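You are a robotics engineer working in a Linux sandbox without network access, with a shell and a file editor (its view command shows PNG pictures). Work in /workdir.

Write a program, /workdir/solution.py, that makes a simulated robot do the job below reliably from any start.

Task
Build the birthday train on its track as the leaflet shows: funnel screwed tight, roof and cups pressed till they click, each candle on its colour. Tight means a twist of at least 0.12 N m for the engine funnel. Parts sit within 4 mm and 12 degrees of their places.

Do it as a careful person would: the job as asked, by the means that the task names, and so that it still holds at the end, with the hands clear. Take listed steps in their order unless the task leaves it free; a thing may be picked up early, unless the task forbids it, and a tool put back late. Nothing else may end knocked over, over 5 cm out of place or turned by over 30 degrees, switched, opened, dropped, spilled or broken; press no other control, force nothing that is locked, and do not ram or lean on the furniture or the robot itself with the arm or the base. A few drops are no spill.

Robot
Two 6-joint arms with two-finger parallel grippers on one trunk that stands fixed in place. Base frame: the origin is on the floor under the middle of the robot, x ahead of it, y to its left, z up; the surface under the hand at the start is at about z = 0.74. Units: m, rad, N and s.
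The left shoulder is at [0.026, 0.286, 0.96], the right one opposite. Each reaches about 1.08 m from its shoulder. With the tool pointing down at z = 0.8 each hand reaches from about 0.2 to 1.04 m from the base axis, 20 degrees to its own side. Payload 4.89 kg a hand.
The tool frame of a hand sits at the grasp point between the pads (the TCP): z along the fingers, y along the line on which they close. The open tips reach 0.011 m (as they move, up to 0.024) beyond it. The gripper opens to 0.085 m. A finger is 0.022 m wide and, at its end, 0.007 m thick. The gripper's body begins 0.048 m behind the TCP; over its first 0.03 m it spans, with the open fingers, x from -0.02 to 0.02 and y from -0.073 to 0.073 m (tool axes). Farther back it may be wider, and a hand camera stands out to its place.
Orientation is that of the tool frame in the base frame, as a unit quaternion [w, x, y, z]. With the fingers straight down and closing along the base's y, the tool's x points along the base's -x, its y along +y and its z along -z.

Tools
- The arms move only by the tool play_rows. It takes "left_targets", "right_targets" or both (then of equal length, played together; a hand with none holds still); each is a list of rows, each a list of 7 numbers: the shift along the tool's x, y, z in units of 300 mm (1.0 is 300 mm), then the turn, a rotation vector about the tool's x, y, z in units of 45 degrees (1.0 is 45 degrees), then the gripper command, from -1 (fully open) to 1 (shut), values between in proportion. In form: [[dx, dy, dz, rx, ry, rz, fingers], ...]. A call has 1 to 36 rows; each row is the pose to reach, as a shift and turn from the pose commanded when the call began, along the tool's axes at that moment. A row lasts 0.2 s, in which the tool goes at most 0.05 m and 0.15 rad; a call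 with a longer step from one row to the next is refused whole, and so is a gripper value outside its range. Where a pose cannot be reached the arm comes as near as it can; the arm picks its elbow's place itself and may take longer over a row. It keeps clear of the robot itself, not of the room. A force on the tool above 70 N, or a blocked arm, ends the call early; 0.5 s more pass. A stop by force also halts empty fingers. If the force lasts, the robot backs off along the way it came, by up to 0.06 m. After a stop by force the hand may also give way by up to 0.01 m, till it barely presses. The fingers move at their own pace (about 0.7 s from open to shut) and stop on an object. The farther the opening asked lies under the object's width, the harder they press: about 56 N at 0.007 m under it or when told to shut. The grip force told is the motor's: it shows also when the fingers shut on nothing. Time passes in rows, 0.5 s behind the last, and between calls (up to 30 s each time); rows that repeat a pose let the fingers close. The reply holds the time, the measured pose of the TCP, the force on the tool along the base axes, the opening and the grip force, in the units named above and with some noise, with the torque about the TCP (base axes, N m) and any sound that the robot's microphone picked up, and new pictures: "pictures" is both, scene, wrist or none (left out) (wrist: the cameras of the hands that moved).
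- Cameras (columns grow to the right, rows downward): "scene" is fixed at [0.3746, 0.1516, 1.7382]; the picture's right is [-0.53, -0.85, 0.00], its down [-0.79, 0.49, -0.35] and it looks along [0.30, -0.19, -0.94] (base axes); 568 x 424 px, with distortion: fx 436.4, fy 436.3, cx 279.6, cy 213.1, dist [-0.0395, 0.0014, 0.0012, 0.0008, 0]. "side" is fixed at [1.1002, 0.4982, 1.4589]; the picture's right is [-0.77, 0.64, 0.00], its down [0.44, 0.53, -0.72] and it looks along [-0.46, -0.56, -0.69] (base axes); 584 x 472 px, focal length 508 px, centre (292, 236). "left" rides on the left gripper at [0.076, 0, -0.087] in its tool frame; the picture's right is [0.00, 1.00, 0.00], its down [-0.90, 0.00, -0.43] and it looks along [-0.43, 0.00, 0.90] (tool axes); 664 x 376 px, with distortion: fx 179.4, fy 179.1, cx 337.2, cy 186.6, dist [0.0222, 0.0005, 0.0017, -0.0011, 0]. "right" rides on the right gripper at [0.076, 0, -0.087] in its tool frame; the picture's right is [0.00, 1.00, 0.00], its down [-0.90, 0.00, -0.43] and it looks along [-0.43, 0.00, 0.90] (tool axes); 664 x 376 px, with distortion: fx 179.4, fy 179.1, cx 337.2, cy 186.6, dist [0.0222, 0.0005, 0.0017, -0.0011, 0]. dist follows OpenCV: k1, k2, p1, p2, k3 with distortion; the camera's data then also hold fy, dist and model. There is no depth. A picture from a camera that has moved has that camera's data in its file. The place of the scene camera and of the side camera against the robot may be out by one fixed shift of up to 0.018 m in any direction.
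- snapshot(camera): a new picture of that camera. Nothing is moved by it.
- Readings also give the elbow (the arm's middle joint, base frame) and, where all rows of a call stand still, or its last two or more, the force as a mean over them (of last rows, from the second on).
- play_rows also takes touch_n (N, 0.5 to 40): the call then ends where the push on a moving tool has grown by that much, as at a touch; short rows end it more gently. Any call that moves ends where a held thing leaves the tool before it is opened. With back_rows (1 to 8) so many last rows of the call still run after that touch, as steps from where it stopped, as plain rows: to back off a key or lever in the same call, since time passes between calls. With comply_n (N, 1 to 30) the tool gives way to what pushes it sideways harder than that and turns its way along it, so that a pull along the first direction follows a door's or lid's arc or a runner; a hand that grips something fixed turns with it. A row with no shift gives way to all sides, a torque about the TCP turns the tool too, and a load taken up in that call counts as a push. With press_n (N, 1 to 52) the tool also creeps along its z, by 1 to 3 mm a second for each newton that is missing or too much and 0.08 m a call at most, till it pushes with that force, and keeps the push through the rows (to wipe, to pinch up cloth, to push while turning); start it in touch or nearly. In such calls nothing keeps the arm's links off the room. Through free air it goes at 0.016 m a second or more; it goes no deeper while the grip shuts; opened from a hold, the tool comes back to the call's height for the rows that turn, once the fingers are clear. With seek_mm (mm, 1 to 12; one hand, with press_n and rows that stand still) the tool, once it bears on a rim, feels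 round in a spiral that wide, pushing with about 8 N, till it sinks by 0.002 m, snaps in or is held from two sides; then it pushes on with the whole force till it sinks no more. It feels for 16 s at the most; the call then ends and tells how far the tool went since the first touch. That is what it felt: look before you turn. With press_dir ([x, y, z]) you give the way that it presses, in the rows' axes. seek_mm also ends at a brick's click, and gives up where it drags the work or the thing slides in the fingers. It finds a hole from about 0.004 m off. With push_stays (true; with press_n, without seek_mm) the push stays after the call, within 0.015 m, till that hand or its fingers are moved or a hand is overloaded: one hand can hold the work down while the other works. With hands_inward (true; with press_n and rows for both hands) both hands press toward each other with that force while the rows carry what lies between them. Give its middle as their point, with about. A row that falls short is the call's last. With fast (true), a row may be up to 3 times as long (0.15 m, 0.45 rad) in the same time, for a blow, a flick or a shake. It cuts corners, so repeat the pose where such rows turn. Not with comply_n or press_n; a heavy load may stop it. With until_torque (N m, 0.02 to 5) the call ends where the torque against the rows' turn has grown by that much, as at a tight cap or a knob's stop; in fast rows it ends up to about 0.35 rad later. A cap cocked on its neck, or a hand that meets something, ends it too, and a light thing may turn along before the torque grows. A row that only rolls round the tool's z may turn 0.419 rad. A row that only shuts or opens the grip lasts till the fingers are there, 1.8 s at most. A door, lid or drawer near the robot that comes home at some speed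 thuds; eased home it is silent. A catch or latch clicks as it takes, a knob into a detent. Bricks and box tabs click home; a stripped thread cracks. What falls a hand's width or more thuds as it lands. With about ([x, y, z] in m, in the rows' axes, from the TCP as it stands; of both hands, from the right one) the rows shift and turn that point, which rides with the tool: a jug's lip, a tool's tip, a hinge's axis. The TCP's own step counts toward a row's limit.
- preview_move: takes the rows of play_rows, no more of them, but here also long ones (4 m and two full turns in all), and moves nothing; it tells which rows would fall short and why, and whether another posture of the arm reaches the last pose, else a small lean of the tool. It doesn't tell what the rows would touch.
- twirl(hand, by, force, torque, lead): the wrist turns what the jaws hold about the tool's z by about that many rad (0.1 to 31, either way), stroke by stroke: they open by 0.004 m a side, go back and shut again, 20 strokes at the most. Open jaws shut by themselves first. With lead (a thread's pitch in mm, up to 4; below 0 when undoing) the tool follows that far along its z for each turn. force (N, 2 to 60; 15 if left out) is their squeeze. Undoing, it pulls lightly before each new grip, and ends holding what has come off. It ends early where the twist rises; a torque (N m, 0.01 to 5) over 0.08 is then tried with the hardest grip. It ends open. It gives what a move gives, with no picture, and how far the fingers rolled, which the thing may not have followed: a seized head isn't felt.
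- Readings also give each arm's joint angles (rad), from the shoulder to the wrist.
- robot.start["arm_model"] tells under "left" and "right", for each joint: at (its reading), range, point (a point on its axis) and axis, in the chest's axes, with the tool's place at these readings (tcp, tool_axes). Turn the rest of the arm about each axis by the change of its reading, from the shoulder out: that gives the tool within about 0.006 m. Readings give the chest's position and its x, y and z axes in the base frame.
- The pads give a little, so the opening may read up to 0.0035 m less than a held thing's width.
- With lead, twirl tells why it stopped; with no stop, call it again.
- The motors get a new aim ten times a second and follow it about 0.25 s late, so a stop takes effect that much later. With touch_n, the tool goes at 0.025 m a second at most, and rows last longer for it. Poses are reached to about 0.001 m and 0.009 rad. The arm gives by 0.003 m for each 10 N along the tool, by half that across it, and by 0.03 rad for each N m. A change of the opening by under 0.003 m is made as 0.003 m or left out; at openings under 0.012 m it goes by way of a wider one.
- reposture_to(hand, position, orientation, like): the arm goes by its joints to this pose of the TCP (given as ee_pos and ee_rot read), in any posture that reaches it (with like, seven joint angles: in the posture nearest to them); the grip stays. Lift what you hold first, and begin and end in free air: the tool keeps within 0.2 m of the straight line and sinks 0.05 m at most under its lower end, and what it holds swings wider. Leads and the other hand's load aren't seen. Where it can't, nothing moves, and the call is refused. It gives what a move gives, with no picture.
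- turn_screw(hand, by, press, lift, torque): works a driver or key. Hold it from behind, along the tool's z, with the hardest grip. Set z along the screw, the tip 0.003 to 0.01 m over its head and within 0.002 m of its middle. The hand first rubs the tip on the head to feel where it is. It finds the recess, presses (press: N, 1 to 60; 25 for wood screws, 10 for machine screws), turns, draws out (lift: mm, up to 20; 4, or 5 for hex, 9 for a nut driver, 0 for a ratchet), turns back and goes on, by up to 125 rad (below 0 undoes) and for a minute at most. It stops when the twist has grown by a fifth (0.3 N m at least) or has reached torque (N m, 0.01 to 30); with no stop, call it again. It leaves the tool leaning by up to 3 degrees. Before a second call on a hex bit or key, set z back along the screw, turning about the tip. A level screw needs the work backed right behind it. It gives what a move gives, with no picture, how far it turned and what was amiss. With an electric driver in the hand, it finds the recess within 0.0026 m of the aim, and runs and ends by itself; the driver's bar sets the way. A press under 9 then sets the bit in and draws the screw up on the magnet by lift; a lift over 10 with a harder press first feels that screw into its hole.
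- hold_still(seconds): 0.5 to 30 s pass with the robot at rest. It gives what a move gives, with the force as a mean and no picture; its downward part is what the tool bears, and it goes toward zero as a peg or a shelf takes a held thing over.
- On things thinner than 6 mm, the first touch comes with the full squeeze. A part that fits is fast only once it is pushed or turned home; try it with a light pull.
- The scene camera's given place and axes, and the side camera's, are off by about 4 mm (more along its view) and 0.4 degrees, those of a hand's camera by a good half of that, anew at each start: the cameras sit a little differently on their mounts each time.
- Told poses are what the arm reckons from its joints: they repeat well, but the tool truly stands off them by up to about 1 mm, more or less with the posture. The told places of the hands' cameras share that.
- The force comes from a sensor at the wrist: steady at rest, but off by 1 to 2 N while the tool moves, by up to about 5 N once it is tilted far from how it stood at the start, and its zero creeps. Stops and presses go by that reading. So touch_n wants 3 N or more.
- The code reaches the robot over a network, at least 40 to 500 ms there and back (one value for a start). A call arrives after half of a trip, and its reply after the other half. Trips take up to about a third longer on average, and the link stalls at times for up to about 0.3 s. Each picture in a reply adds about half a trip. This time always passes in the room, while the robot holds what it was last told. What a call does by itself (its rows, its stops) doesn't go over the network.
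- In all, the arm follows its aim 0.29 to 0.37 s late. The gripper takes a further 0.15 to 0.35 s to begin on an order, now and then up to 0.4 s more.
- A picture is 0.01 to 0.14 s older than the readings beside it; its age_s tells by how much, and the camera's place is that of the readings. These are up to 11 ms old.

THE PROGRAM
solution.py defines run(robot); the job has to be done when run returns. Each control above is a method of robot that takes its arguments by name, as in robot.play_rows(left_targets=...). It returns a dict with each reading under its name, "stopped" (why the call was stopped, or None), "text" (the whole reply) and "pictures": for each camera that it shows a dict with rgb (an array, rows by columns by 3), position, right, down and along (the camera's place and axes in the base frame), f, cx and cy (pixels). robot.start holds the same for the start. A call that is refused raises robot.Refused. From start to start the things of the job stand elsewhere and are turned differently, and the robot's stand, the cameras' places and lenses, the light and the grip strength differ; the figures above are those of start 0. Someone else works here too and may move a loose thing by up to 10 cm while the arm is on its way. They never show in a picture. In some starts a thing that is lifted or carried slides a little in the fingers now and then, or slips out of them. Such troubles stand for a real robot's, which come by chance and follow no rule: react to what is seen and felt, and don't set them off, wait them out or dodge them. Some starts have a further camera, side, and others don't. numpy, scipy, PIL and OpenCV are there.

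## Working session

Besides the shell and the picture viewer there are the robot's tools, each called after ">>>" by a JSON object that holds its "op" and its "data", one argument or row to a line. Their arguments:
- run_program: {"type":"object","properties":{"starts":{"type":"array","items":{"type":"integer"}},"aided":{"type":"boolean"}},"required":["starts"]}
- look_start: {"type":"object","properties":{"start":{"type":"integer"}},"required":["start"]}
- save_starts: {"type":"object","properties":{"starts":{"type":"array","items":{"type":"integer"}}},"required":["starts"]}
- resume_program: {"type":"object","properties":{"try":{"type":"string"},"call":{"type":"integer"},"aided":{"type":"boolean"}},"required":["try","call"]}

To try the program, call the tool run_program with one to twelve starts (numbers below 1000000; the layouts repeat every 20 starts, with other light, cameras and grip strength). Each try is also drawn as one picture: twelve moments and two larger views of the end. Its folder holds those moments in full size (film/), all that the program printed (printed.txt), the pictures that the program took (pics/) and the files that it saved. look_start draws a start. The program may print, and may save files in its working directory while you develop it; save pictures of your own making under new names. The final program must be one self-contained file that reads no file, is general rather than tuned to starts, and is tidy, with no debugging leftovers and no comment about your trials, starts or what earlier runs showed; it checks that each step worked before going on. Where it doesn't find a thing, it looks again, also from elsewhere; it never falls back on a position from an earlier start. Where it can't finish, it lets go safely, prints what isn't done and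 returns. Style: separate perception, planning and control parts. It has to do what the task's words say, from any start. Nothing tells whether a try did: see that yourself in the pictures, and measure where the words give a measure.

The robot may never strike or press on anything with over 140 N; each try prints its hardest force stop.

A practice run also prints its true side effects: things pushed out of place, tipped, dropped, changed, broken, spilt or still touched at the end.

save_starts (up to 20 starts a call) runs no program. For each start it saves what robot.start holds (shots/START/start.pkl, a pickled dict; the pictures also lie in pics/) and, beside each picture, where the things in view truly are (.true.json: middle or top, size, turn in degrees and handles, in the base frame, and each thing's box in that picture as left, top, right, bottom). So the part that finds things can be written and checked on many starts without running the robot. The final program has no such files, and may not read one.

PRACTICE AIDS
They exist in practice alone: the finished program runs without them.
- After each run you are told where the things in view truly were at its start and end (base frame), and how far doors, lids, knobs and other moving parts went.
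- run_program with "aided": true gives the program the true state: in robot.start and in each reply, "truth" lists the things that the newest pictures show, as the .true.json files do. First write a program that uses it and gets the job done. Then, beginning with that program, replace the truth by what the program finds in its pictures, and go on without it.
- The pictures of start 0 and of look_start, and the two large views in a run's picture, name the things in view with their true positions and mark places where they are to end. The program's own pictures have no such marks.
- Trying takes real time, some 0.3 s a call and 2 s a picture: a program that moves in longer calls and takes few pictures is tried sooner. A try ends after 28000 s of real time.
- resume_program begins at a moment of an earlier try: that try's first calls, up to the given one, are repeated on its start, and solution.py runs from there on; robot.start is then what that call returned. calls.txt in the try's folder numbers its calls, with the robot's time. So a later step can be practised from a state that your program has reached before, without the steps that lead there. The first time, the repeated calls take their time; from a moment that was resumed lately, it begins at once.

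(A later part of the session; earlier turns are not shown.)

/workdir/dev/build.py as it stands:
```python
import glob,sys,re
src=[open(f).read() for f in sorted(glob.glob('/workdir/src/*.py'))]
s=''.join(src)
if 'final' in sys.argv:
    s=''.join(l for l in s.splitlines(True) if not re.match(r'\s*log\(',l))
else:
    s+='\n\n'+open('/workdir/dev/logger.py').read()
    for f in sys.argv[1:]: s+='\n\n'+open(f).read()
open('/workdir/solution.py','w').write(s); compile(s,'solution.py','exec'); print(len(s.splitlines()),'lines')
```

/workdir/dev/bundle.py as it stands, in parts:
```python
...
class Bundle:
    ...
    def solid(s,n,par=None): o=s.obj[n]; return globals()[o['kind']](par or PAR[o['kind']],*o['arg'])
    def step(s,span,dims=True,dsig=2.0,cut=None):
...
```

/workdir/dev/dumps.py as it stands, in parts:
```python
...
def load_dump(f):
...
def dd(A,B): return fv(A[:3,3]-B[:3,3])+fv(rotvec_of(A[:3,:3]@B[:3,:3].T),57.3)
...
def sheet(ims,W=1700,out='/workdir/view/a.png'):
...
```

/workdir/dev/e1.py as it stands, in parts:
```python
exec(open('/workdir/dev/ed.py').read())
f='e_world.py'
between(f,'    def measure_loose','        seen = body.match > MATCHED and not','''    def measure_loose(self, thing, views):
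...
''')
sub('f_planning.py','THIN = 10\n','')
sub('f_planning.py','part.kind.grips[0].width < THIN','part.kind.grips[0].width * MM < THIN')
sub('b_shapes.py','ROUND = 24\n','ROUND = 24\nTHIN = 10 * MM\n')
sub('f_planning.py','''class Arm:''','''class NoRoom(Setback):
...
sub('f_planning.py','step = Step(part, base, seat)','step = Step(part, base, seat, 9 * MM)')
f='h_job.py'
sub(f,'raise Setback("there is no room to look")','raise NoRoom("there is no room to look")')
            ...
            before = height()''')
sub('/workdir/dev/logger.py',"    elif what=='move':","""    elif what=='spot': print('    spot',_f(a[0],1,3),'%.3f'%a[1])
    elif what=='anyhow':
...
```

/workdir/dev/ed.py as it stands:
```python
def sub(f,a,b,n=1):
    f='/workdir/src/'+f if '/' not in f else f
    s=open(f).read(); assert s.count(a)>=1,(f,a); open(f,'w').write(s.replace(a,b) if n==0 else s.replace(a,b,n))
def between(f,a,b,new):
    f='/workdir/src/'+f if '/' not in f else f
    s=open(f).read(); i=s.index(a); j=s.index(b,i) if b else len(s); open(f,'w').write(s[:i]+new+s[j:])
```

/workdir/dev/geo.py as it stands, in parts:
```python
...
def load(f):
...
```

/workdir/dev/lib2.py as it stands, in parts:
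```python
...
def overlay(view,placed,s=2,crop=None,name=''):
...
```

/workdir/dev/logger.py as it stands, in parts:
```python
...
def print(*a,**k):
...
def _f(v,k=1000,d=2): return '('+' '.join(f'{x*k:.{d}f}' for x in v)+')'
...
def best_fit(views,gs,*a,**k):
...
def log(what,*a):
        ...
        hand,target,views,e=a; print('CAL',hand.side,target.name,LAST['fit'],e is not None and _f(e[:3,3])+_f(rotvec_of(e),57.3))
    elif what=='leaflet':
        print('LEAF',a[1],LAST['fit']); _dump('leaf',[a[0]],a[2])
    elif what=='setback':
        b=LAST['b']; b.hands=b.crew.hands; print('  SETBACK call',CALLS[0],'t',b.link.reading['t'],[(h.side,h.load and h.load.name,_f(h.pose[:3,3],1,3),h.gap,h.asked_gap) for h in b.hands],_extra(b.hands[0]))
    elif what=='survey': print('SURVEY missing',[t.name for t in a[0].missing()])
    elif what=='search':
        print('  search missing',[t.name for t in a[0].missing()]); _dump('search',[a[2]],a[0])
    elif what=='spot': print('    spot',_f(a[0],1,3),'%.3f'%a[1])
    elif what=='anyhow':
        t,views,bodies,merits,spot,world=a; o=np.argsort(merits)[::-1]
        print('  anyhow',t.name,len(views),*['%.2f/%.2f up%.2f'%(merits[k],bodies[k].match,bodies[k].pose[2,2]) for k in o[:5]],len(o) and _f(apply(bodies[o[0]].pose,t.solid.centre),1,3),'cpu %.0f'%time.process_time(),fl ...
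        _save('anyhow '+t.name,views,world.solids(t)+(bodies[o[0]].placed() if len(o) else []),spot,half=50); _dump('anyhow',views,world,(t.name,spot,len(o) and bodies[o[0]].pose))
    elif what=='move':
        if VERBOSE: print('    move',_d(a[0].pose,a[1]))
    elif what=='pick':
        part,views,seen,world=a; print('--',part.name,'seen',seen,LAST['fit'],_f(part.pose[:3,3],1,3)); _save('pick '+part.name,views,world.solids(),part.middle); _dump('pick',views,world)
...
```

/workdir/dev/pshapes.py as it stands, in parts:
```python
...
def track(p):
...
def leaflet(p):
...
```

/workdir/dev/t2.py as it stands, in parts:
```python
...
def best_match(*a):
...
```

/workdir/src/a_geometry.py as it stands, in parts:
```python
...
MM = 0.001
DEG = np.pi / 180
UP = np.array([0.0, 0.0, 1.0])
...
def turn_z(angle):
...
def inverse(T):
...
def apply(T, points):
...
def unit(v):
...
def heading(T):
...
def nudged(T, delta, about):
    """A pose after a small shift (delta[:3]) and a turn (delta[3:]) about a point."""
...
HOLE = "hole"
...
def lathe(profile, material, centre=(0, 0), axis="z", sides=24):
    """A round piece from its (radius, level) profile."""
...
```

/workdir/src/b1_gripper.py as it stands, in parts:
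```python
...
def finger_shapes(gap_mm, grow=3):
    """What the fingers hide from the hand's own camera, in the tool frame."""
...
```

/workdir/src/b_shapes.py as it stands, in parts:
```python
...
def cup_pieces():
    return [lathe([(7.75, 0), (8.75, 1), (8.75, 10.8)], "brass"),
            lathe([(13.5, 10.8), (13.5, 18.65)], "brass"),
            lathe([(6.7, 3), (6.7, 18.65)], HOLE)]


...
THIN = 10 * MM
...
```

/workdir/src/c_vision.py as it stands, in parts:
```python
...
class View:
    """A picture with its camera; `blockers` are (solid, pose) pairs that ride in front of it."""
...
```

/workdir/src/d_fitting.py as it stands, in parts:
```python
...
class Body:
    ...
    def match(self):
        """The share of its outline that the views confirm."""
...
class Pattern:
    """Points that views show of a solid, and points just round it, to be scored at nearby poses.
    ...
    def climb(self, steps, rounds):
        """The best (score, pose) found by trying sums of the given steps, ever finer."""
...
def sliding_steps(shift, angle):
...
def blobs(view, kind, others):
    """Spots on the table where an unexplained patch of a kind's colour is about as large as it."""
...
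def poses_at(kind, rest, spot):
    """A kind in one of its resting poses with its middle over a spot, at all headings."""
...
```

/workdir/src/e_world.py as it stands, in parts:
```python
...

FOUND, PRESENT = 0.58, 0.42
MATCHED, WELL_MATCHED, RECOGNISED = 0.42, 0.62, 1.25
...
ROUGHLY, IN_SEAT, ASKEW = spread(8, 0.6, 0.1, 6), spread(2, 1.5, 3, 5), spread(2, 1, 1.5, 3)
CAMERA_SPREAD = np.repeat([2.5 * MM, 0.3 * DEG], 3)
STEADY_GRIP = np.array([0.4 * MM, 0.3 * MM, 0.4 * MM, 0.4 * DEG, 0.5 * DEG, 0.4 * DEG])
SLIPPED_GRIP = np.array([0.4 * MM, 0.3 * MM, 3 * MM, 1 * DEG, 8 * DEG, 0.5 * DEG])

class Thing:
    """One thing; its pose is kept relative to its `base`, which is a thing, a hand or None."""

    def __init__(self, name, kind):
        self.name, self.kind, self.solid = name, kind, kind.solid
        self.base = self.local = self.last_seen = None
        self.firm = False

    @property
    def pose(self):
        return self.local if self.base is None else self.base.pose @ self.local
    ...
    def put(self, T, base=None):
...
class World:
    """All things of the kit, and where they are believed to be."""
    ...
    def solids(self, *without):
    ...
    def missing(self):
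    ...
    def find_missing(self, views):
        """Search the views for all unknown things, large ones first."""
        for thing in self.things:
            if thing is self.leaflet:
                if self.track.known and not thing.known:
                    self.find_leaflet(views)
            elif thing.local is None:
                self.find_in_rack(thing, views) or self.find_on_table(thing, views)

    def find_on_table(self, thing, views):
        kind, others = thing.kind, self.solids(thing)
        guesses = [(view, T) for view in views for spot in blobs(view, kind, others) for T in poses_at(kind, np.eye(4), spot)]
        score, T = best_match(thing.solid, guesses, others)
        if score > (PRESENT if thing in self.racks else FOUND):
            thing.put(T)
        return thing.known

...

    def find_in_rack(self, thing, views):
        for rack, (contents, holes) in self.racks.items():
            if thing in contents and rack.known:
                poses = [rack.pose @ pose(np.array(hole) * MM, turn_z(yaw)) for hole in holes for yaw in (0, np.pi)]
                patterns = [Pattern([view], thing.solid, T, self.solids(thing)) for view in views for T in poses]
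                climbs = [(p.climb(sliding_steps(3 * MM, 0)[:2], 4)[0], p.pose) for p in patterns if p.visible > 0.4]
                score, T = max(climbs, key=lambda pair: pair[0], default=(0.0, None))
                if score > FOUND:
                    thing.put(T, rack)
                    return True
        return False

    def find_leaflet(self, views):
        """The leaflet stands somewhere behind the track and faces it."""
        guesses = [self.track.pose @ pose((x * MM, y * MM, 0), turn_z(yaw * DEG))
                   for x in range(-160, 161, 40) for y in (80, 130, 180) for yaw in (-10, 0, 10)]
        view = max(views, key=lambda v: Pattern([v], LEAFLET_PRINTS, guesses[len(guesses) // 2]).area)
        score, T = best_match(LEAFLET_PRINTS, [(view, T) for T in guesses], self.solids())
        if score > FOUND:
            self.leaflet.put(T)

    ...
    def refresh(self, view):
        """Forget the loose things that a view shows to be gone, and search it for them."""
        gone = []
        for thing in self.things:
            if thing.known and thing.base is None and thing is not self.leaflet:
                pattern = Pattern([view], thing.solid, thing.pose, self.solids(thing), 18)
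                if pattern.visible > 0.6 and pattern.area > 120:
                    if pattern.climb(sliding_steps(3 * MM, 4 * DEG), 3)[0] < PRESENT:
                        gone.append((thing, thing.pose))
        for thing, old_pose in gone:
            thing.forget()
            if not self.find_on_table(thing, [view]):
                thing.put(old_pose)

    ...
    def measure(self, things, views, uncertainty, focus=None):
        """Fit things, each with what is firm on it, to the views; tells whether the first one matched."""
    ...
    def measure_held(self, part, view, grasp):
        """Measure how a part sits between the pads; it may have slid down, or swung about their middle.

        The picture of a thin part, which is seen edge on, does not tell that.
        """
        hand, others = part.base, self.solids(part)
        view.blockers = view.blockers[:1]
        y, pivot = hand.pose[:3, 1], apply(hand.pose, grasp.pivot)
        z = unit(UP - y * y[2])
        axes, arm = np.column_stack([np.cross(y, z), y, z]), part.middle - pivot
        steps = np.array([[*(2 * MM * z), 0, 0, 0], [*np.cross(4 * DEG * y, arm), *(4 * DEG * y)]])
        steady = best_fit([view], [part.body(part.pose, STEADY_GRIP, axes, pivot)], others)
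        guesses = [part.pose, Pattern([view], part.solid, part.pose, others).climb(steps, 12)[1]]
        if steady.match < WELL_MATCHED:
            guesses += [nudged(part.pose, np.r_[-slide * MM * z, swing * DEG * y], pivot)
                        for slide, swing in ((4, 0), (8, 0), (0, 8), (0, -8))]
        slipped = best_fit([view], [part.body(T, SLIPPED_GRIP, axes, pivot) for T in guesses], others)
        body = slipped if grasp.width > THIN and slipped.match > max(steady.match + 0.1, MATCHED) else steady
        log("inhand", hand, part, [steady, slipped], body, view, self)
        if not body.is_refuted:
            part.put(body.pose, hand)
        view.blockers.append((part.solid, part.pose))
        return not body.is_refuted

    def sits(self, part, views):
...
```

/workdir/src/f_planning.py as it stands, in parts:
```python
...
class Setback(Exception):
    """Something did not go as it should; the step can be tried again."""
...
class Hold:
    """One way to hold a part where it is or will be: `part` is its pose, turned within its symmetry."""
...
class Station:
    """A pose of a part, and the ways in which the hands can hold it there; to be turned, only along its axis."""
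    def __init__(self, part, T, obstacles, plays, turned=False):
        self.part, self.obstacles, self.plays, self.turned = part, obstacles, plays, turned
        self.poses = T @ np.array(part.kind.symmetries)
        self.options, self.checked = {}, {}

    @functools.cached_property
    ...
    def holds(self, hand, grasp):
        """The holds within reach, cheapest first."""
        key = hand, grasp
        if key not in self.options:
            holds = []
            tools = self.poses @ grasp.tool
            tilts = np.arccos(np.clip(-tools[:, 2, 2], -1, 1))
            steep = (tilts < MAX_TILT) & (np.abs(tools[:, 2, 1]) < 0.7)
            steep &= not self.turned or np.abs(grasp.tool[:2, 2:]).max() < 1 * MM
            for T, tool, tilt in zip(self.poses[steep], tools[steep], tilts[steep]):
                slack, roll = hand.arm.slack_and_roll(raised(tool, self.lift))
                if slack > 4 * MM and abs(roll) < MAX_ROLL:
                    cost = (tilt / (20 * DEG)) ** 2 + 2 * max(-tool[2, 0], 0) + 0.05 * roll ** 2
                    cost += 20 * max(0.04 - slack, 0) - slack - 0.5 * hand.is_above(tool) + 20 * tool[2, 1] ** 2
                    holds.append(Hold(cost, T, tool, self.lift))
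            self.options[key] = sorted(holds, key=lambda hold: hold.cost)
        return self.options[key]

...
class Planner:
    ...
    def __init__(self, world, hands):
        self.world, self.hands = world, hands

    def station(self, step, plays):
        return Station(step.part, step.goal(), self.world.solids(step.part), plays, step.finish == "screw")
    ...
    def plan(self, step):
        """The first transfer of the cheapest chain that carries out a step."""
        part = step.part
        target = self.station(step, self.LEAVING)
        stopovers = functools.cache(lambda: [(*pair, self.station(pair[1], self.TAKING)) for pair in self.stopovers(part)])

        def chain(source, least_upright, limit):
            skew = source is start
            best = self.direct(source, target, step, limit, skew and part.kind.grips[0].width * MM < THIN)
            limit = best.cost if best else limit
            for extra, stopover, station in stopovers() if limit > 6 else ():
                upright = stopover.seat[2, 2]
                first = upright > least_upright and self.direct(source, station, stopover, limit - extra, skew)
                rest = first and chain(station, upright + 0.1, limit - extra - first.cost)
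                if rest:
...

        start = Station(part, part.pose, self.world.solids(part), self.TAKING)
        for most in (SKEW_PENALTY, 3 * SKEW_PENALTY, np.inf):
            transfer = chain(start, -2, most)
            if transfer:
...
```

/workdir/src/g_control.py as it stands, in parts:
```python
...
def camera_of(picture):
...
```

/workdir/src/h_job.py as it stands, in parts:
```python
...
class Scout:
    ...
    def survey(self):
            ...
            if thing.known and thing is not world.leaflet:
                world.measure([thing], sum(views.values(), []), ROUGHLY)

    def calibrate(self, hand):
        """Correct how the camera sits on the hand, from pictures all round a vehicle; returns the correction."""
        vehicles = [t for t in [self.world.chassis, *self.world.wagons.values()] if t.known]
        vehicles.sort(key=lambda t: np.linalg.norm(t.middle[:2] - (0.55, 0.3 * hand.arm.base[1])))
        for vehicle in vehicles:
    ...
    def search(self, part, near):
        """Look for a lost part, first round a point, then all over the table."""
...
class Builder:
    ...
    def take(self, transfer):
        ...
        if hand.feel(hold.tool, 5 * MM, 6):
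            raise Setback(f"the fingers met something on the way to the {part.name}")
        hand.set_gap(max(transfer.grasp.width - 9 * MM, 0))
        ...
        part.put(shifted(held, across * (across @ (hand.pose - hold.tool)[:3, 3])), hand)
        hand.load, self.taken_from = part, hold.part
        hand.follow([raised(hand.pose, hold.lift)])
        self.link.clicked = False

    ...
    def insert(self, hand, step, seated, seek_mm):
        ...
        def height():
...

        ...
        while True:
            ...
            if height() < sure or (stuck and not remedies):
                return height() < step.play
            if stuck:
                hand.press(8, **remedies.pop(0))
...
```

```bash
cd /workdir && export OMP_NUM_THREADS=1 && python /tmp/r6.py "[(6.7,.3,0),(6.7,.45,0),(6.5,.6,0),(6.7,.4,0,18.3),(6.7,.4,0,18.65,13.3),(6.7,.3,0,19,13.5)]"
```

```text
6.7 0.3 0 18.65 13.5 slid 0.77 swung 0.75 dz 0.56+-0.75 swing -1.7+-1.3 pick 0.85
6.7 0.45 0 18.65 13.5 slid 0.77 swung 0.75 dz 0.70+-0.73 swing -0.9+-1.2 pick 0.80
6.5 0.6 0 18.65 13.5 slid 0.75 swung 0.73 dz 0.69+-0.74 swing -0.9+-1.1 pick 0.81
6.7 0.4 0 18.3 13.5 slid 0.76 swung 0.72 dz 1.00+-0.74 swing -1.3+-1.2 pick 0.83
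6.7 0.4 0 18.65 13.3 slid 0.76 swung 0.73 dz 0.84+-0.77 swing -1.9+-1.2 pick 0.82
6.7 0.3 0 19 13.5 slid 0.76 swung 0.76 dz 0.24+-0.75 swing -1.6+-1.3 pick 0.84
```

```bash
cd /workdir && export OMP_NUM_THREADS=1 && cat > /tmp/p4.py <<'E'
exec(open('/workdir/dev/ed.py').read())
sub('b_shapes.py','''            lathe([(6.7, 3), (6.7, 18.65)], HOLE)]''','''            lathe([(6.7, 3), (6.7, 18.65)], HOLE), lathe([(6.7, 18.3), (7.05, 18.65)], HOLE)]''')
between('e_world.py','STEADY_GRIP =','\n\nclass Thing','''STEADY_GRIP, SLID_GRIP, SWUNG_GRIP = (np.array([0.4 * MM, 0.3 * MM, slide * MM, 0.5 * DEG, swing * DEG, 0.4 * DEG])
                                      for slide, swing in ((0.4, 0.5), (3, 0.5), (3, 8)))
''')
between('e_world.py','''        hand, others = part.base''','''        log("inhand"''','''        hand, others = part.base, self.solids(part)
        view.blockers = view.blockers[:1]
        y, pivot = hand.pose[:3, 1], apply(hand.pose, grasp.pivot)
        z = unit(UP - y * y[2])
        axes = np.column_stack([np.cross(y, z), y, z])

        def fit(uncertainty, moves):
            guesses = [nudged(part.pose, np.r_[-slide * MM * z, swing * DEG * y], pivot) for slide, swing in moves]
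            return best_fit([view], [part.body(T, uncertainty, axes, pivot) for T in guesses], others)

        body = fit(STEADY_GRIP, [(0, 0)])
        bodies = [body]
        for uncertainty, moves, margin in ((SLID_GRIP, itertools.product((0, 4, 8, 12), [0]), 0.08),
                                           (SWUNG_GRIP, itertools.product((0, 6), (0, -12, 12, -24, 24)), 0.12)):
            if grasp.width > THIN and body.match < 0.78:
                slipped = fit(uncertainty, moves)
                bodies.append(slipped)
                body = slipped if slipped.match > max(body.match + margin, MATCHED) else body
''')
sub('e_world.py','[steady, slipped], body','bodies, body')
between('e_world.py','''        for thing in self.things:
            if thing is self.leaflet:''','''    def find_on_table''','''        for thing in self.missing():
            if thing is self.leaflet:
                self.find_leaflet(views)
            elif thing in self.racks:
                self.find_rack(thing, views)
            elif not self.find_in_rack(thing, views):
                self.find_on_table(thing, views)

''')
sub('e_world.py','''        if score > (PRESENT if thing in self.racks else FOUND):''','''        if score > FOUND:''')
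between('e_world.py','    def find_in_rack','    def find_leaflet','''    def find_rack(self, rack, views):
        """The racks look alike, so each is told by what stands in it."""
        others, matches = self.solids(rack, *self.racks[rack][0]), []
        for view in views:
            for spot in blobs(view, rack.kind, others):
                score, T = best_match(rack.solid, [(view, T) for T in poses_at(rack.kind, np.eye(4), spot)], others)
                if score > PRESENT:
                    filled = np.mean([self.in_holes(thing, rack, T, [view])[0] for thing in self.racks[rack][0]])
                    log("rack", rack, T, score, filled)
                    matches += [(score + filled, T)] * bool(filled > PRESENT / 2)
        if matches:
            rack.put(max(matches, key=lambda match: match[0])[1])
        return rack.known

    def in_holes(self, thing, rack, rack_pose, views):
        """The best (score, pose) of a thing in the holes of a rack."""
        others = self.solids(thing, rack, *self.racks[rack][0]) + [(rack.solid, rack_pose)]
        yaws = (0, np.pi) if thing.kind.turns == 1 else (0,)
        poses = [rack_pose @ pose(np.array(hole) * MM, turn_z(yaw)) for hole in self.racks[rack][1] for yaw in yaws]
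        patterns = [Pattern([view], thing.solid, T, others) for view in views for T in poses]
        climbs = [(p.climb(sliding_steps(3 * MM, 0)[:2], 4)[0], p.pose) for p in patterns if p.visible > 0.4]
        return max(climbs, key=lambda pair: pair[0], default=(0.0, None))

    def find_in_rack(self, thing, views):
        for rack, (contents, _) in self.racks.items():
            if thing in contents and rack.known:
                score, T = self.in_holes(thing, rack, rack.pose, views)
                if score > FOUND:
                    thing.put(T, rack)
        return thing.known

''')
sub('e_world.py','''        """The leaflet stands somewhere behind the track and faces it."""
''','''        """The leaflet stands somewhere behind the track and faces it."""
        if not self.track.known:
            return
''')
sub('e_world.py','''            if not self.find_on_table(thing, [view]):
                thing.put(old_pose)''','''            if not (self.find_rack if thing in self.racks else self.find_on_table)(thing, [view]):
                thing.put(old_pose)''')
sub('/workdir/dev/logger.py',"    elif what=='spot'","    elif what=='rack': print('    rack',a[0].name,_f(a[1][:3,3],1,3),'%.2f %.2f'%a[2:])\n    elif what=='spot'")
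E
python /tmp/p4.py; cat dev/t1.py dev/t2.py | head -40; ls runs/021_start31/pics | head -24 | tr '\n' ' '; cat runs/021_start31/pics/002_left.json | head -c 600; head -12 runs/021_start31/calls.txt | cut -c1-200
```

```text
exec(open('/workdir/dev/lib2.py').read())
s=int(sys.argv[1])
V=[oldview(f'runs/006_start{s}/sv{k}.pkl','left' if k<3 else 'right') for k in range(5)]
known=[]
for name,kind,n in [('track',TRACK,1),('crack',CANDLE_RACK,1),('frack',FIGURE_RACK,1),('chassis',CHASSIS,1)]+[(c,k,1) for c,k in WAGONS.items()]+[('boiler',BOILER,1),('cab',CAB,1),('roof',ROOF,1),('cup',CUP,4),('funnel',FUNNEL,1)]:
    t=time.time(); res=[]
    for i,v in enumerate(V):
        for spot in blobs(v,kind,kind.rests[0],known):
            sc,T=best_match(v,kind.solid,list(poses_at(kind,kind.rests[0],spot)),known)
            if T is not None: res.append((sc,i,T))
    res.sort(key=lambda r:-r[0])
    print(name,round(time.time()-t,1),' '.join(f"{sc:.2f}@{i}({T[0,3]:.3f},{T[1,3]:.3f},{heading(T)/DEG:.0f})" for sc,i,T in res[:7]))
    got=[]
    for sc,i,T in res:
        if len(got)<n and all(np.linalg.norm(T[:3,3]-U[:3,3])>.025 for U in got): got.append(T); known.append((kind.solid,T))
cv2.imwrite('view/a.png',tile([overlay(V[k],known,s=1.5) for k in (1,2,3,4)],2))
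exec(open('/workdir/dev/lib2.py').read())
NAMES={'train track':'track','engine chassis':'chassis','engine boiler':'boiler','engine cab':'cab','train wagon':'wagon','birthday candle':'candle','sun figure':'sun','number figure':'number','engine funnel':'funnel','cab roof':'roof'}
_bm=best_match
def best_match(*a):
    r=_bm(*a); SC.append(round(r[0],2)); return r
for s in map(int,sys.argv[1:]):
    V=[oldview(f'runs/006_start{s}/sv{k}.pkl','left' if k<3 else 'right') for k in range(5)]
    SC=[]; W=World(); t=time.time(); W.find_missing(V)
    out=[]
    for tr in truth(s):
        if tr['name'] not in NAMES: continue
        c=[np.linalg.norm((x.middle-tr['centre'])[:2]) for x in W.things if x.known and x.name.endswith(NAMES[tr['name']])]
        if not c or min(c)>.008: out.append((tr['name'],round(min(c),3) if c else None))
    L=inverse(W.track.pose)@W.leaflet.pose if W.leaflet.known else np.eye(4)
    print(s,round(time.time()-t,1),'missing',[x.name for x in W.missing()],out,'leaf',(L[:2,3]/MM).round(),round(heading(L)/DEG),W.leaflet.known and W.read_leaflet(V[2]),'\n  ',*SC,flush=True)
    pickle.dump({x.name:x.pose for x in W.things if x.known},open(f'dev/world{s}.pkl','wb'))
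cv2.imwrite('view/a.png',tile([overlay(V[k],W.solids()+[(LEAFLET_PRINTS,W.leaflet.pose)],s=1.2) for k in (1,2)],2))
000_left.json 000_left.png 000_right.json 000_right.png 000_scene.json 000_scene.png 000_side.json 000_side.png 002_left.json 002_left.png 003_left.json 003_left.png 005_left.json 005_left.png 008_right.json 008_right.png 009_right.json 009_right.png 010_right.json 010_right.png 012_right.json 012_right.png 015_left.json 015_left.png {"position": [0.4248, 0.232, 1.1369], "right": [0.1437, 0.9897, 0.0011], "down": [0.8916, -0.13, 0.4337], "along": [0.4293, -0.0614, -0.9011], "f": 179.4, "cx": 337.2, "cy": 186.6, "fy": 179.1, "dist": [0.0222, 0.0005, 0.0017, -0.0011, 0], "model": "radial", "age_s": 0.046}1 1.6 s play_rows
2 3.3 s play_rows
3 5.5 s play_rows
4 8.0 s play_rows
5 10.8 s play_rows
6 12.7 s play_rows
7 14.9 s play_rows
8 34.2 s play_rows
9 36.5 s play_rows
10 39.8 s play_rows
11 42.6 s play_rows
12 45.2 s play_rows
```

```bash
cd /workdir && export OMP_NUM_THREADS=1 && cat > dev/t5.py <<'E'
# offline survey test on the first five pictures of runs
exec(open('/workdir/dev/dumps.py').read())
import json
from PIL import Image
R=[]
def log(what,*a):
    if what=='rack': R.append('%s%.2f/%.2f'%(a[0].name[0],a[2],a[3]))
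def survey_views(r):
    st=pickle.load(open(min(glob.glob(r+'/state*.pkl'),key=lambda f:int(f.split('state')[1][:-4])),'rb')); V=[]
    for f in [f for f in sorted(glob.glob(r+'/pics/*.png')) if '/000_' not in f][:5]:
        p=json.load(open(f[:-3]+'json')); p['rgb']=np.array(Image.open(f).convert('RGB')); C=camera_of(p); m=st['hands']['right' in f][1]
        V.append(View(p,C,[(finger_shapes(85),C@inverse(m))]))
    return V,st
if __name__=='__main__':
  for r in [r for p in sys.argv[1:] for r in sorted(glob.glob(f'runs/{p}*'))]:
    if not glob.glob(r+'/state[2-5][0-9].pkl'): continue
    V,st=survey_views(r); w=World(); R.clear(); t0=time.process_time(); w.find_missing(V)
    off=[(t.name,round(d,3)) for t in w.things if t.known and (d:=min([np.linalg.norm((t.pose-x[2])[:2,3]) for n,x in st['world'].items() if x[2] is not None and (n==t.name or n[:3]==t.name[:3]=='cup')],default=9))>.02]
    print(r[5:],round(time.process_time()-t0),'missing',[t.name for t in w.missing()],'loose',[t.name for c,_ in w.racks.values() for t in c if t.known and not t.base],'off',off,*R,flush=True)
E
(python dev/t5.py 021 > /tmp/a1.txt & python dev/t5.py 019 018 > /tmp/a2.txt; wait; cat /tmp/a1.txt /tmp/a2.txt)
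```

```text
021_start29 24 missing [] loose [] off [] c0.79/0.04 c0.51/0.04 c0.68/0.02 c0.81/0.77 c0.57/0.00 c0.75/0.22 c0.51/0.00 c0.73/0.67 f0.88/0.73 f0.60/0.68 f0.84/0.82 f0.52/0.00
021_start30 20 missing [] loose [] off [] c0.80/0.41 c0.77/0.02 c0.51/0.03 c0.51/0.03 c0.81/0.75 c0.52/0.02 c0.70/0.00 c0.61/0.00 c0.60/0.46 c0.74/0.61 f0.89/0.25 f0.47/0.00 f0.49/0.00 f0.66/0.75 f0.66/0.50 f0.67/0.00 f0.43/0.00
021_start32 21 missing [] loose [] off [('purple wagon', np.float64(0.083))] c0.52/0.04 c0.47/0.03 c0.76/0.68 c0.52/0.03 c0.68/0.69 f0.45/0.00 f0.44/0.03 f0.77/0.77 f0.57/0.75 f0.67/0.38 f0.61/0.25
021_start33 19 missing [] loose [] off [] c0.77/0.37 c0.45/0.02 c0.48/0.03 c0.81/0.79 c0.65/0.00 c0.64/0.38 c0.65/0.01 c0.73/0.76 f0.64/0.64 f0.60/0.00 f0.84/0.79
021_start34 21 missing [] loose [] off [('teal wagon', np.float64(0.059))] c0.77/0.00 c0.52/0.04 c0.64/0.03 c0.80/0.70 c0.80/0.70 c0.72/0.60 c0.64/0.01 f0.46/0.02 f0.43/0.00 f0.92/0.00 f0.71/0.72 f0.82/0.76 f0.48/0.68 f0.48/0.01 f0.79/0.78
021_start35 20 missing [] loose [] off [] c0.80/0.64 c0.56/0.02 c0.51/0.03 c0.82/0.78 c0.82/0.15 c0.81/0.15 c0.54/0.02 c0.74/0.77 f0.42/0.01 f0.81/0.73 f0.67/0.72 f0.69/0.61 f0.52/0.00
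021_start36 21 missing [] loose [] off [] c0.72/0.03 c0.50/0.03 c0.56/0.05 c0.81/0.72 c0.65/0.00 c0.53/0.00 c0.67/0.31 c0.72/0.63 f0.83/0.41 f0.63/0.82 f0.67/0.53 f0.63/0.00 f0.92/0.00
021_start37 23 missing [] loose [] off [] c0.79/0.31 c0.50/0.05 c0.56/0.03 c0.81/0.74 c0.81/0.74 c0.81/0.74 c0.78/0.00 c0.65/0.51 c0.73/0.72 c0.50/0.00 f0.49/0.00 f0.89/0.22 f0.68/0.64 f0.78/0.78 f0.71/0.00 f0.61/0.01
021_start38 24 missing [] loose [] off [] c0.70/0.02 c0.54/0.04 c0.54/0.03 c0.79/0.71 c0.54/0.00 c0.71/0.12 c0.70/0.59 c0.56/0.00 f0.82/0.76 f0.70/0.65 f0.69/0.74 f0.53/0.00 f0.65/0.00
021_start39 21 missing [] loose [] off [] c0.44/0.00 c0.76/0.03 c0.53/0.05 c0.50/0.03 c0.79/0.66 c0.74/0.00 c0.54/0.00 c0.60/0.30 c0.69/0.00 c0.72/0.55 f0.44/0.00 f0.84/0.79 f0.63/0.66 f0.72/0.77 f0.65/0.00 f0.80/0.39
021_start44 22 missing [] loose [] off [] c0.76/0.00 c0.52/0.04 c0.79/0.00 c0.53/0.02 c0.80/0.68 c0.63/0.00 c0.58/0.35 c0.76/0.01 c0.71/0.61 c0.52/0.00 f0.59/0.00 f0.68/0.68 f0.83/0.39 f0.59/0.00 f0.83/0.36
019_start18 22 missing [] loose [] off [] c0.58/0.03 c0.52/0.03 c0.52/0.02 c0.79/0.72 c0.83/0.00 c0.55/0.00 c0.72/0.66 c0.63/0.01 f0.50/0.00 f0.85/0.76 f0.71/0.70 f0.71/0.76 f0.78/0.00 f0.53/0.00 f0.67/0.43
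019_start20 23 missing [] loose [] off [] c0.84/0.51 c0.68/0.01 c0.49/0.06 c0.58/0.02 c0.83/0.78 c0.83/0.78 c0.55/0.00 c0.82/0.32 c0.73/0.73 f0.55/0.00 f0.85/0.00 f0.63/0.70 f0.82/0.80 f0.51/0.00 f0.45/0.00 f0.43/0.00
019_start21 22 missing [] loose [] off [] c0.80/0.75 c0.78/0.04 c0.51/0.04 c0.54/0.04 c0.85/0.63 c0.84/0.63 c0.70/0.59 c0.72/0.02 f0.89/0.37 f0.69/0.60 f0.76/0.41 f0.51/0.00 f0.81/0.41
019_start22 20 missing [] loose [] off [] c0.80/0.71 c0.80/0.71 c0.50/0.03 c0.59/0.02 c0.82/0.81 c0.72/0.28 c0.77/0.28 c0.70/0.01 c0.74/0.79 f0.84/0.70 f0.67/0.77 f0.73/0.82 f0.86/0.38 f0.72/0.00
019_start23 22 missing ['cup 4'] loose [] off [] c0.47/0.00 c0.53/0.05 c0.61/0.03 c0.81/0.74 c0.59/0.00 c0.59/0.00 c0.42/0.27 c0.61/0.27 c0.71/0.66 c0.71/0.01 f0.48/0.00 f0.67/0.74 f0.84/0.74 f0.77/0.00 f0.52/0.00 f0.52/0.00 f0.83/0.71
019_start24 22 missing [] loose [] off [] c0.52/0.05 c0.63/0.02 c0.79/0.68 c0.63/0.00 c0.60/0.31 c0.72/0.56 c0.54/0.00 f0.58/0.00 f0.68/0.68 f0.85/0.84 f0.57/0.00 f0.82/0.36
019_start25 25 missing [] loose [] off [] c0.48/0.24 c0.80/0.49 c0.51/0.04 c0.52/0.03 c0.79/0.75 c0.54/0.00 c0.51/0.00 c0.71/0.68 c0.56/0.03 f0.51/0.00 f0.49/0.01 f0.68/0.81 f0.72/0.56 f0.50/0.00 f0.44/0.00 f0.78/0.32
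019_start26 23 missing [] loose [] off [] c0.53/0.02 c0.47/0.27 c0.80/0.65 c0.63/0.00 c0.69/0.47 f0.76/0.79 f0.80/0.77 f0.42/0.00 f0.70/0.66
019_start27 23 missing ['cup 4'] loose [] off [] c0.84/0.53 c0.75/0.00 c0.49/0.05 c0.54/0.05 c0.81/0.76 c0.53/0.00 c0.75/0.33 c0.71/0.66 c0.52/0.00 c0.74/0.04 f0.88/0.00 f0.67/0.80 f0.70/0.70 f0.78/0.00 f0.51/0.00 f0.79/0.15
019_start28 25 missing [] loose [] off [] c0.85/0.20 c0.52/0.04 c0.60/0.02 c0.80/0.71 c0.64/0.00 c0.64/0.38 c0.66/0.77 c0.51/0.00 c0.69/0.01 f0.42/0.01 f0.78/0.75 f0.82/0.72 f0.61/0.00 f0.67/0.01 f0.80/0.38
018_start14 21 missing [] loose [] off [] c0.45/0.03 c0.53/0.04 c0.53/0.03 c0.81/0.71 c0.80/0.71 c0.48/0.00 c0.71/0.53 c0.64/0.03 f0.46/0.00 f0.72/0.74 f0.80/0.78 f0.56/0.01 f0.76/0.75 f0.47/0.41
018_start15 19 missing ['cup 4'] loose [] off [('purple wagon', np.float64(0.098))] c0.82/0.73 c0.56/0.04 c0.51/0.04 c0.83/0.82 c0.83/0.31 c0.54/0.03 c0.71/0.81 f0.43/0.01 f0.81/0.77 f0.67/0.76 f0.72/0.64
018_start17 23 missing [] loose [] off [] c0.80/0.34 c0.52/0.05 c0.59/0.03 c0.82/0.78 c0.82/0.79 c0.79/0.00 c0.45/0.13 c0.65/0.42 c0.43/0.30 c0.43/0.01 c0.51/0.00 c0.72/0.66 f0.52/0.00 f0.90/0.36 f0.68/0.67 f0.78/0.79 f0.70/0.00 f0.63/0.01 f0.82/0.41
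018_start18 22 missing [] loose [] off [] c0.58/0.03 c0.52/0.04 c0.51/0.02 c0.79/0.71 c0.52/0.00 c0.71/0.65 c0.59/0.01 f0.50/0.00 f0.85/0.76 f0.58/0.70 f0.71/0.76 f0.78/0.00 f0.53/0.00 f0.67/0.00
018_start19 20 missing [] loose [] off [] c0.75/0.03 c0.52/0.05 c0.61/0.04 c0.79/0.67 c0.77/0.00 c0.53/0.00 c0.59/0.37 c0.46/0.01 c0.71/0.57 f0.85/0.76 f0.56/0.73 f0.72/0.79 f0.69/0.00
018_start6 23 missing [] loose [] off [] c0.60/0.03 c0.54/0.02 c0.48/0.30 c0.80/0.71 c0.70/0.57 f0.75/0.81 f0.80/0.80 f0.43/0.00 f0.65/0.74
```

```bash
cd /workdir && export OMP_NUM_THREADS=1 && cat > /tmp/p5.py <<'E'
exec(open('/workdir/dev/ed.py').read())
between('e_world.py','''        for thing in self.missing():
            if thing is self.leaflet:''','''    def find_on_table''','''        racked = [*self.candles.values(), *self.figures.values()]
        for thing in self.things:
            if not thing.known:
                find = (self.find_leaflet if thing is self.leaflet else self.find_rack if thing in self.racks
                        else self.find_in_rack if thing in racked else self.find_on_table)
                find(thing, views)

''')
between('e_world.py','    def find_rack','    def in_holes','''    def find_rack(self, rack, views):
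        """The racks look alike, so each is told by what stands in it."""
        inside = [thing for thing in self.racks[rack][0] if thing.local is None or thing.base is rack]
        others, matches = self.solids(rack), []
        for view in views:
            for spot in blobs(view, rack.kind, others):
                score, T = best_match(rack.solid, [(view, T) for T in poses_at(rack.kind, np.eye(4), spot)], others)
                if score > PRESENT:
                    filled = np.mean([self.in_holes(thing, rack, T, [view])[0] for thing in inside] or [score])
                    log("rack", rack, T, score, filled)
                    matches += [(score + filled, T)] if filled > PRESENT else []
        if matches:
            rack.put(max(matches, key=lambda match: match[0])[1])
            for thing in inside:
                self.find_in_rack(thing, views)
        return rack.known

''')
sub('e_world.py','def find_leaflet(self, views):','def find_leaflet(self, leaflet, views):')
sub('e_world.py','''        if score > FOUND:
            self.leaflet.put(T)''','''        if score > FOUND:
            leaflet.put(T)''')
sub('h_job.py','''                world.measure([thing], sum(views.values(), []), ROUGHLY)
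''','''                world.measure([thing], sum(views.values(), []), ROUGHLY)
        for part in world.missing():
            if part.kind.grips:
                with contextlib.suppress(Setback):
                    self.search(part, None)
''')
# snags
sub('f_planning.py','''        self.options, self.checked = {}, {}
''','''        self.options, self.checked, self.snags = {}, {}, ()
''')
sub('f_planning.py','''                    holds.append(Hold(cost, T, tool, self.lift))''','''                    cost += 3 * sum(abs(tool[:3, 1] @ across) > 0.87 for across in self.snags)
                    holds.append(Hold(cost, T, tool, self.lift))''')
sub('f_planning.py','''        start = Station(part, part.pose, self.world.solids(part), self.TAKING)
''','''        start = Station(part, part.pose, self.world.solids(part), self.TAKING)
        start.snags = self.snags
''')
sub('f_planning.py','''        self.world, self.hands = world, hands
''','''        self.world, self.hands = world, hands
        self.snags = []  # The lines along which the open fingers met something at the present part.
''')
sub('h_job.py','''            raise Setback(f"the fingers met something''','''            self.planner.snags.append(hold.tool[:3, 1])
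            raise Setback(f"the fingers met something''')
sub('h_job.py','''        hand.load, self.taken_from = part, hold.part
''','''        hand.load, self.taken_from, self.planner.snags = part, hold.part, []
''')
sub('h_job.py','''                return height() < step.play
''','''                return height() < step.play and np.linalg.norm((hand.pose - seated)[:2, 3]) < 4.5 * MM
''')
E
python /tmp/p5.py; sed -i "s/state\[2-5\]\[0-9\].pkl/state[2-9][0-9].pkl/" dev/t5.py; python dev/t5.py 021_start3[18]
cat > /tmp/r7.py <<'E'
exec(open('/workdir/dev/dumps.py').read())
import types
def log(what,*a):
    if what=='inhand':
        hand,part,bodies,body,view,world=a; d=inverse(hand.pose); c=pose(part.solid.centre)
        if body is not bodies[0] or body.match<.55: print(F[5:16],part.name,*['%s%.2f'%('*'*(b is body),b.match) for b in bodies],dd(d@body.pose@c,part.local@c),flush=True)
for r in sys.argv[1:]:
  for F in sorted(glob.glob(f'runs/{r}*/d*_inhand_*')):
    w,N,views,held=load_dump(F); held.base.pose=pickle.load(open(F,'rb'))['extra']
    g=min([g for g in held.kind.grips if g.penalty<3],key=lambda g:abs(g.width-views[0].gap*1000))
    w.measure_held(held,views[0],types.SimpleNamespace(width=g.width*MM,pivot=apply(held.local,np.array(g.point)*MM)))
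E
(python /tmp/r7.py 021_start3[0-4] 019_start20 > /tmp/a1.txt & python /tmp/r7.py 021_start3[5-9] 021_start44 019_start28 > /tmp/a2.txt; wait; cat /tmp/a1.txt /tmp/a2.txt)
```

```text
021_start31 25 missing ['pink candle'] loose [] off [('candle rack', np.float64(0.713)), ('figure rack', np.float64(0.693)), ('sun', 9)] c0.86/0.00 c0.56/0.05 c0.52/0.03 c0.73/0.00 c0.79/0.44 c0.64/0.18 c0.70/0.48 f0.47/0.00 f0.43/0.01 f0.89/0.00 f0.70/0.75 f0.79/0.79 f0.65/0.00
021_start38 24 missing [] loose [] off [] c0.70/0.02 c0.54/0.04 c0.54/0.03 c0.79/0.71 c0.54/0.00 c0.71/0.12 c0.70/0.59 c0.56/0.00 f0.82/0.76 f0.70/0.65 f0.69/0.74 f0.53/0.00 f0.65/0.00
021_start31 teal candle 0.39 *0.61 0.61 (0.05 -0.12 -1.48)(0.12 0.13 0.00)
021_start31 yellow candle 0.57 *0.84 (0.10 -0.13 -3.61)(0.08 0.28 -0.00)
021_start31 purple candle 0.13 *0.64 0.25 (-0.10 -0.06 -5.32)(-0.06 0.03 0.00)
021_start32 purple candle *0.50 0.51 0.51 (-0.05 0.14 -0.05)(-0.16 0.01 0.00)
021_start33 cab 0.23 *0.92 (-0.09 0.06 6.59)(0.04 -0.47 0.02)
021_start33 roof 0.60 0.69 *0.82 (-0.94 -0.08 2.15)(-0.06 -0.38 0.02)
021_start33 teal candle 0.67 *0.76 0.74 (0.09 -0.00 -0.49)(0.04 0.17 0.00)
021_start34 pink wagon 0.15 0.54 *0.68 (-0.25 -0.02 5.61)(0.24 -4.49 -0.25)
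021_start34 teal wagon 0.48 *0.82 (0.06 0.08 4.62)(0.10 0.34 -0.03)
021_start34 number *0.47 (-0.00 -0.01 -0.03)(-0.01 -0.07 -0.01)
019_start20 pink wagon 0.54 0.56 *0.86 (-0.80 -0.01 -1.13)(0.28 -8.21 -0.46)
019_start20 purple wagon 0.65 *0.80 (0.02 -0.07 3.72)(-0.09 0.24 0.07)
021_start35 funnel *0.55 0.58 0.63 (-0.03 0.06 -0.06)(-0.02 0.02 -0.00)
021_start35 cup 2 0.68 *0.79 (0.04 -0.01 -1.34)(-0.04 -0.03 0.00)
021_start35 cup 3 0.71 *0.81 (0.08 -0.15 -1.41)(-0.03 -0.11 -0.00)
021_start35 pink candle 0.45 *0.72 0.72 (0.03 -0.07 -1.96)(0.07 0.12 0.00)
021_start35 teal candle *0.52 0.58 0.59 (-0.23 -0.07 -0.09)(0.09 -0.19 0.00)
021_start35 yellow candle 0.45 *0.72 0.68 (-0.12 0.03 -1.68)(-0.09 -0.12 -0.00)
021_start36 cup 3 0.32 0.35 *0.73 (2.93 -0.02 -0.63)(-0.03 30.66 0.00)
021_start36 cup 3 0.51 0.51 *0.69 (0.57 -0.02 -0.74)(-0.08 5.71 0.01)
021_start38 purple candle *0.41 0.39 0.42 (0.11 -0.11 0.07)(0.03 0.04 -0.00)
021_start39 cab 0.13 *0.85 (0.28 -0.15 12.01)(0.42 0.22 -0.26)
021_start39 number *0.54 (-0.08 -0.04 -0.07)(0.03 0.04 -0.00)
021_start44 funnel 0.61 0.64 *0.74 (0.48 0.11 -0.47)(0.00 2.53 0.00)
021_start44 purple candle *0.53 0.60 0.50 (0.03 -0.04 0.00)(0.03 0.05 0.00)
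021_start44 number *0.41 (0.01 0.04 -0.01)(-0.03 -0.11 0.00)
019_start28 cab 0.15 *0.88 (0.53 0.10 10.08)(-0.19 0.60 0.15)
019_start28 cup 1 0.67 *0.75 0.76 (0.03 -0.08 -0.58)(-0.00 0.01 -0.00)
019_start28 number *0.15 (0.09 -0.02 0.06)(0.01 -0.07 -0.00)
```

```bash
cd /workdir && export OMP_NUM_THREADS=1 && cat > /tmp/r8.py <<'E'
__name__='x'; exec(open('/workdir/dev/t5.py').read())
V,st=survey_views('runs/021_start31'); w=World(); w.find_missing(V); rack=list(w.racks)[0]; ims=[]
print(fv(rack.middle,1,3),heading(rack.pose)/DEG)
for v in V[2:]:
    print([ (c,round(w.in_holes(t,rack,rack.pose,[v])[0],2)) for c,t in w.candles.items()])
    ims.append(overlay(v,w.solids(),5,(rack.middle,55)))
sheet(ims)
E
python /tmp/r8.py
```

```text
(0.866 -0.402 0.751) 2.800000000000002
[('pink', np.float64(0.55)), ('teal', np.float64(0.6)), ('yellow', np.float64(0.0)), ('purple', np.float64(0.6))]
[('pink', np.float64(0.0)), ('teal', np.float64(0.6)), ('yellow', np.float64(0.0)), ('purple', np.float64(0.03))]
[('pink', np.float64(0.3)), ('teal', np.float64(0.49)), ('yellow', np.float64(0.67)), ('purple', np.float64(0.46))]
```

View /workdir/view/a.png

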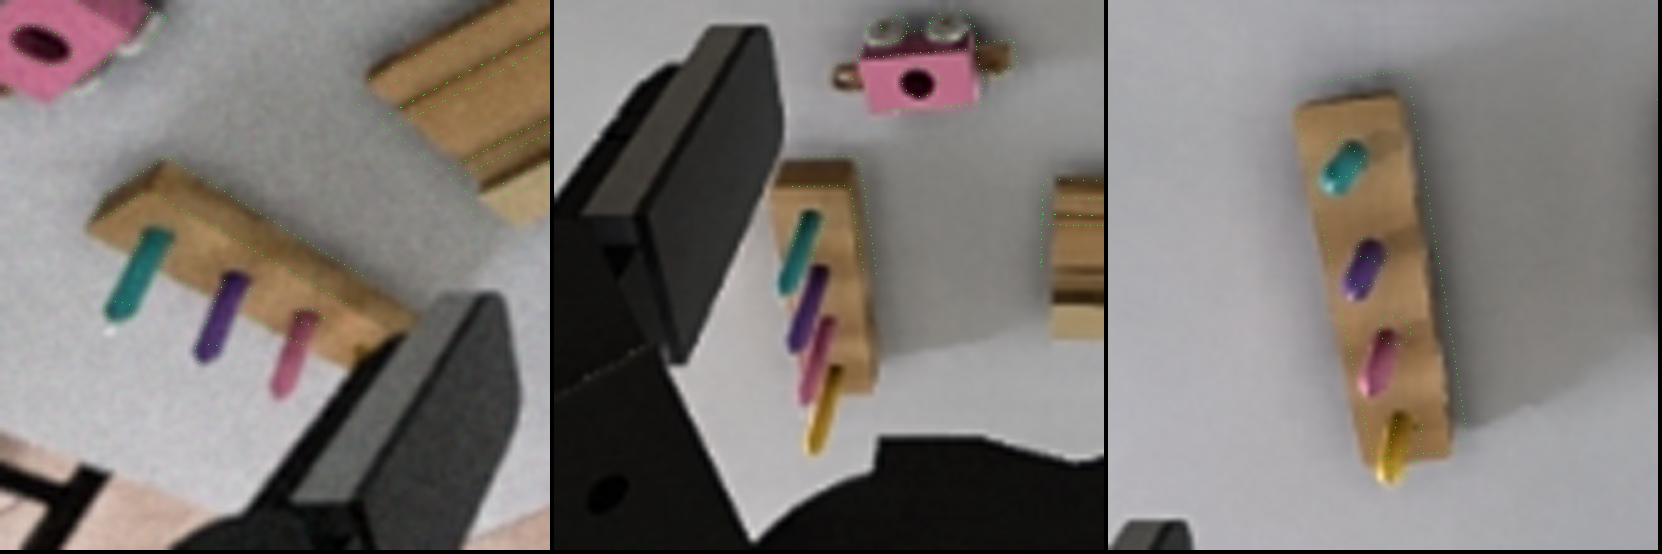

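```bash
cd /workdir && export OMP_NUM_THREADS=1 && cat > /tmp/p6.py <<'E'
exec(open('/workdir/dev/ed.py').read())
sub('e_world.py','FOUND, PRESENT = 0.58, 0.42','FOUND, PRESENT, GLIMPSED = 0.58, 0.42, 0.3')
sub('e_world.py','if filled > PRESENT else','if filled > GLIMPSED else')
sub('e_world.py','''                if score > FOUND:
                    thing.put(T, rack)''','''                if score > PRESENT:
                    thing.put(T, rack)''')
E
python /tmp/p6.py; python dev/t5.py 021_start31; python dev/build.py
```

```text
021_start31 24 missing [] loose [] off [('candle rack', np.float64(0.713)), ('figure rack', np.float64(0.693)), ('sun', 9), ('pink candle', 9)] c0.86/0.00 c0.56/0.05 c0.52/0.03 c0.73/0.00 c0.79/0.44 c0.64/0.18 c0.70/0.48 f0.47/0.00 f0.43/0.01 f0.89/0.00 f0.70/0.75 f0.79/0.79 f0.65/0.00
2329 lines
```

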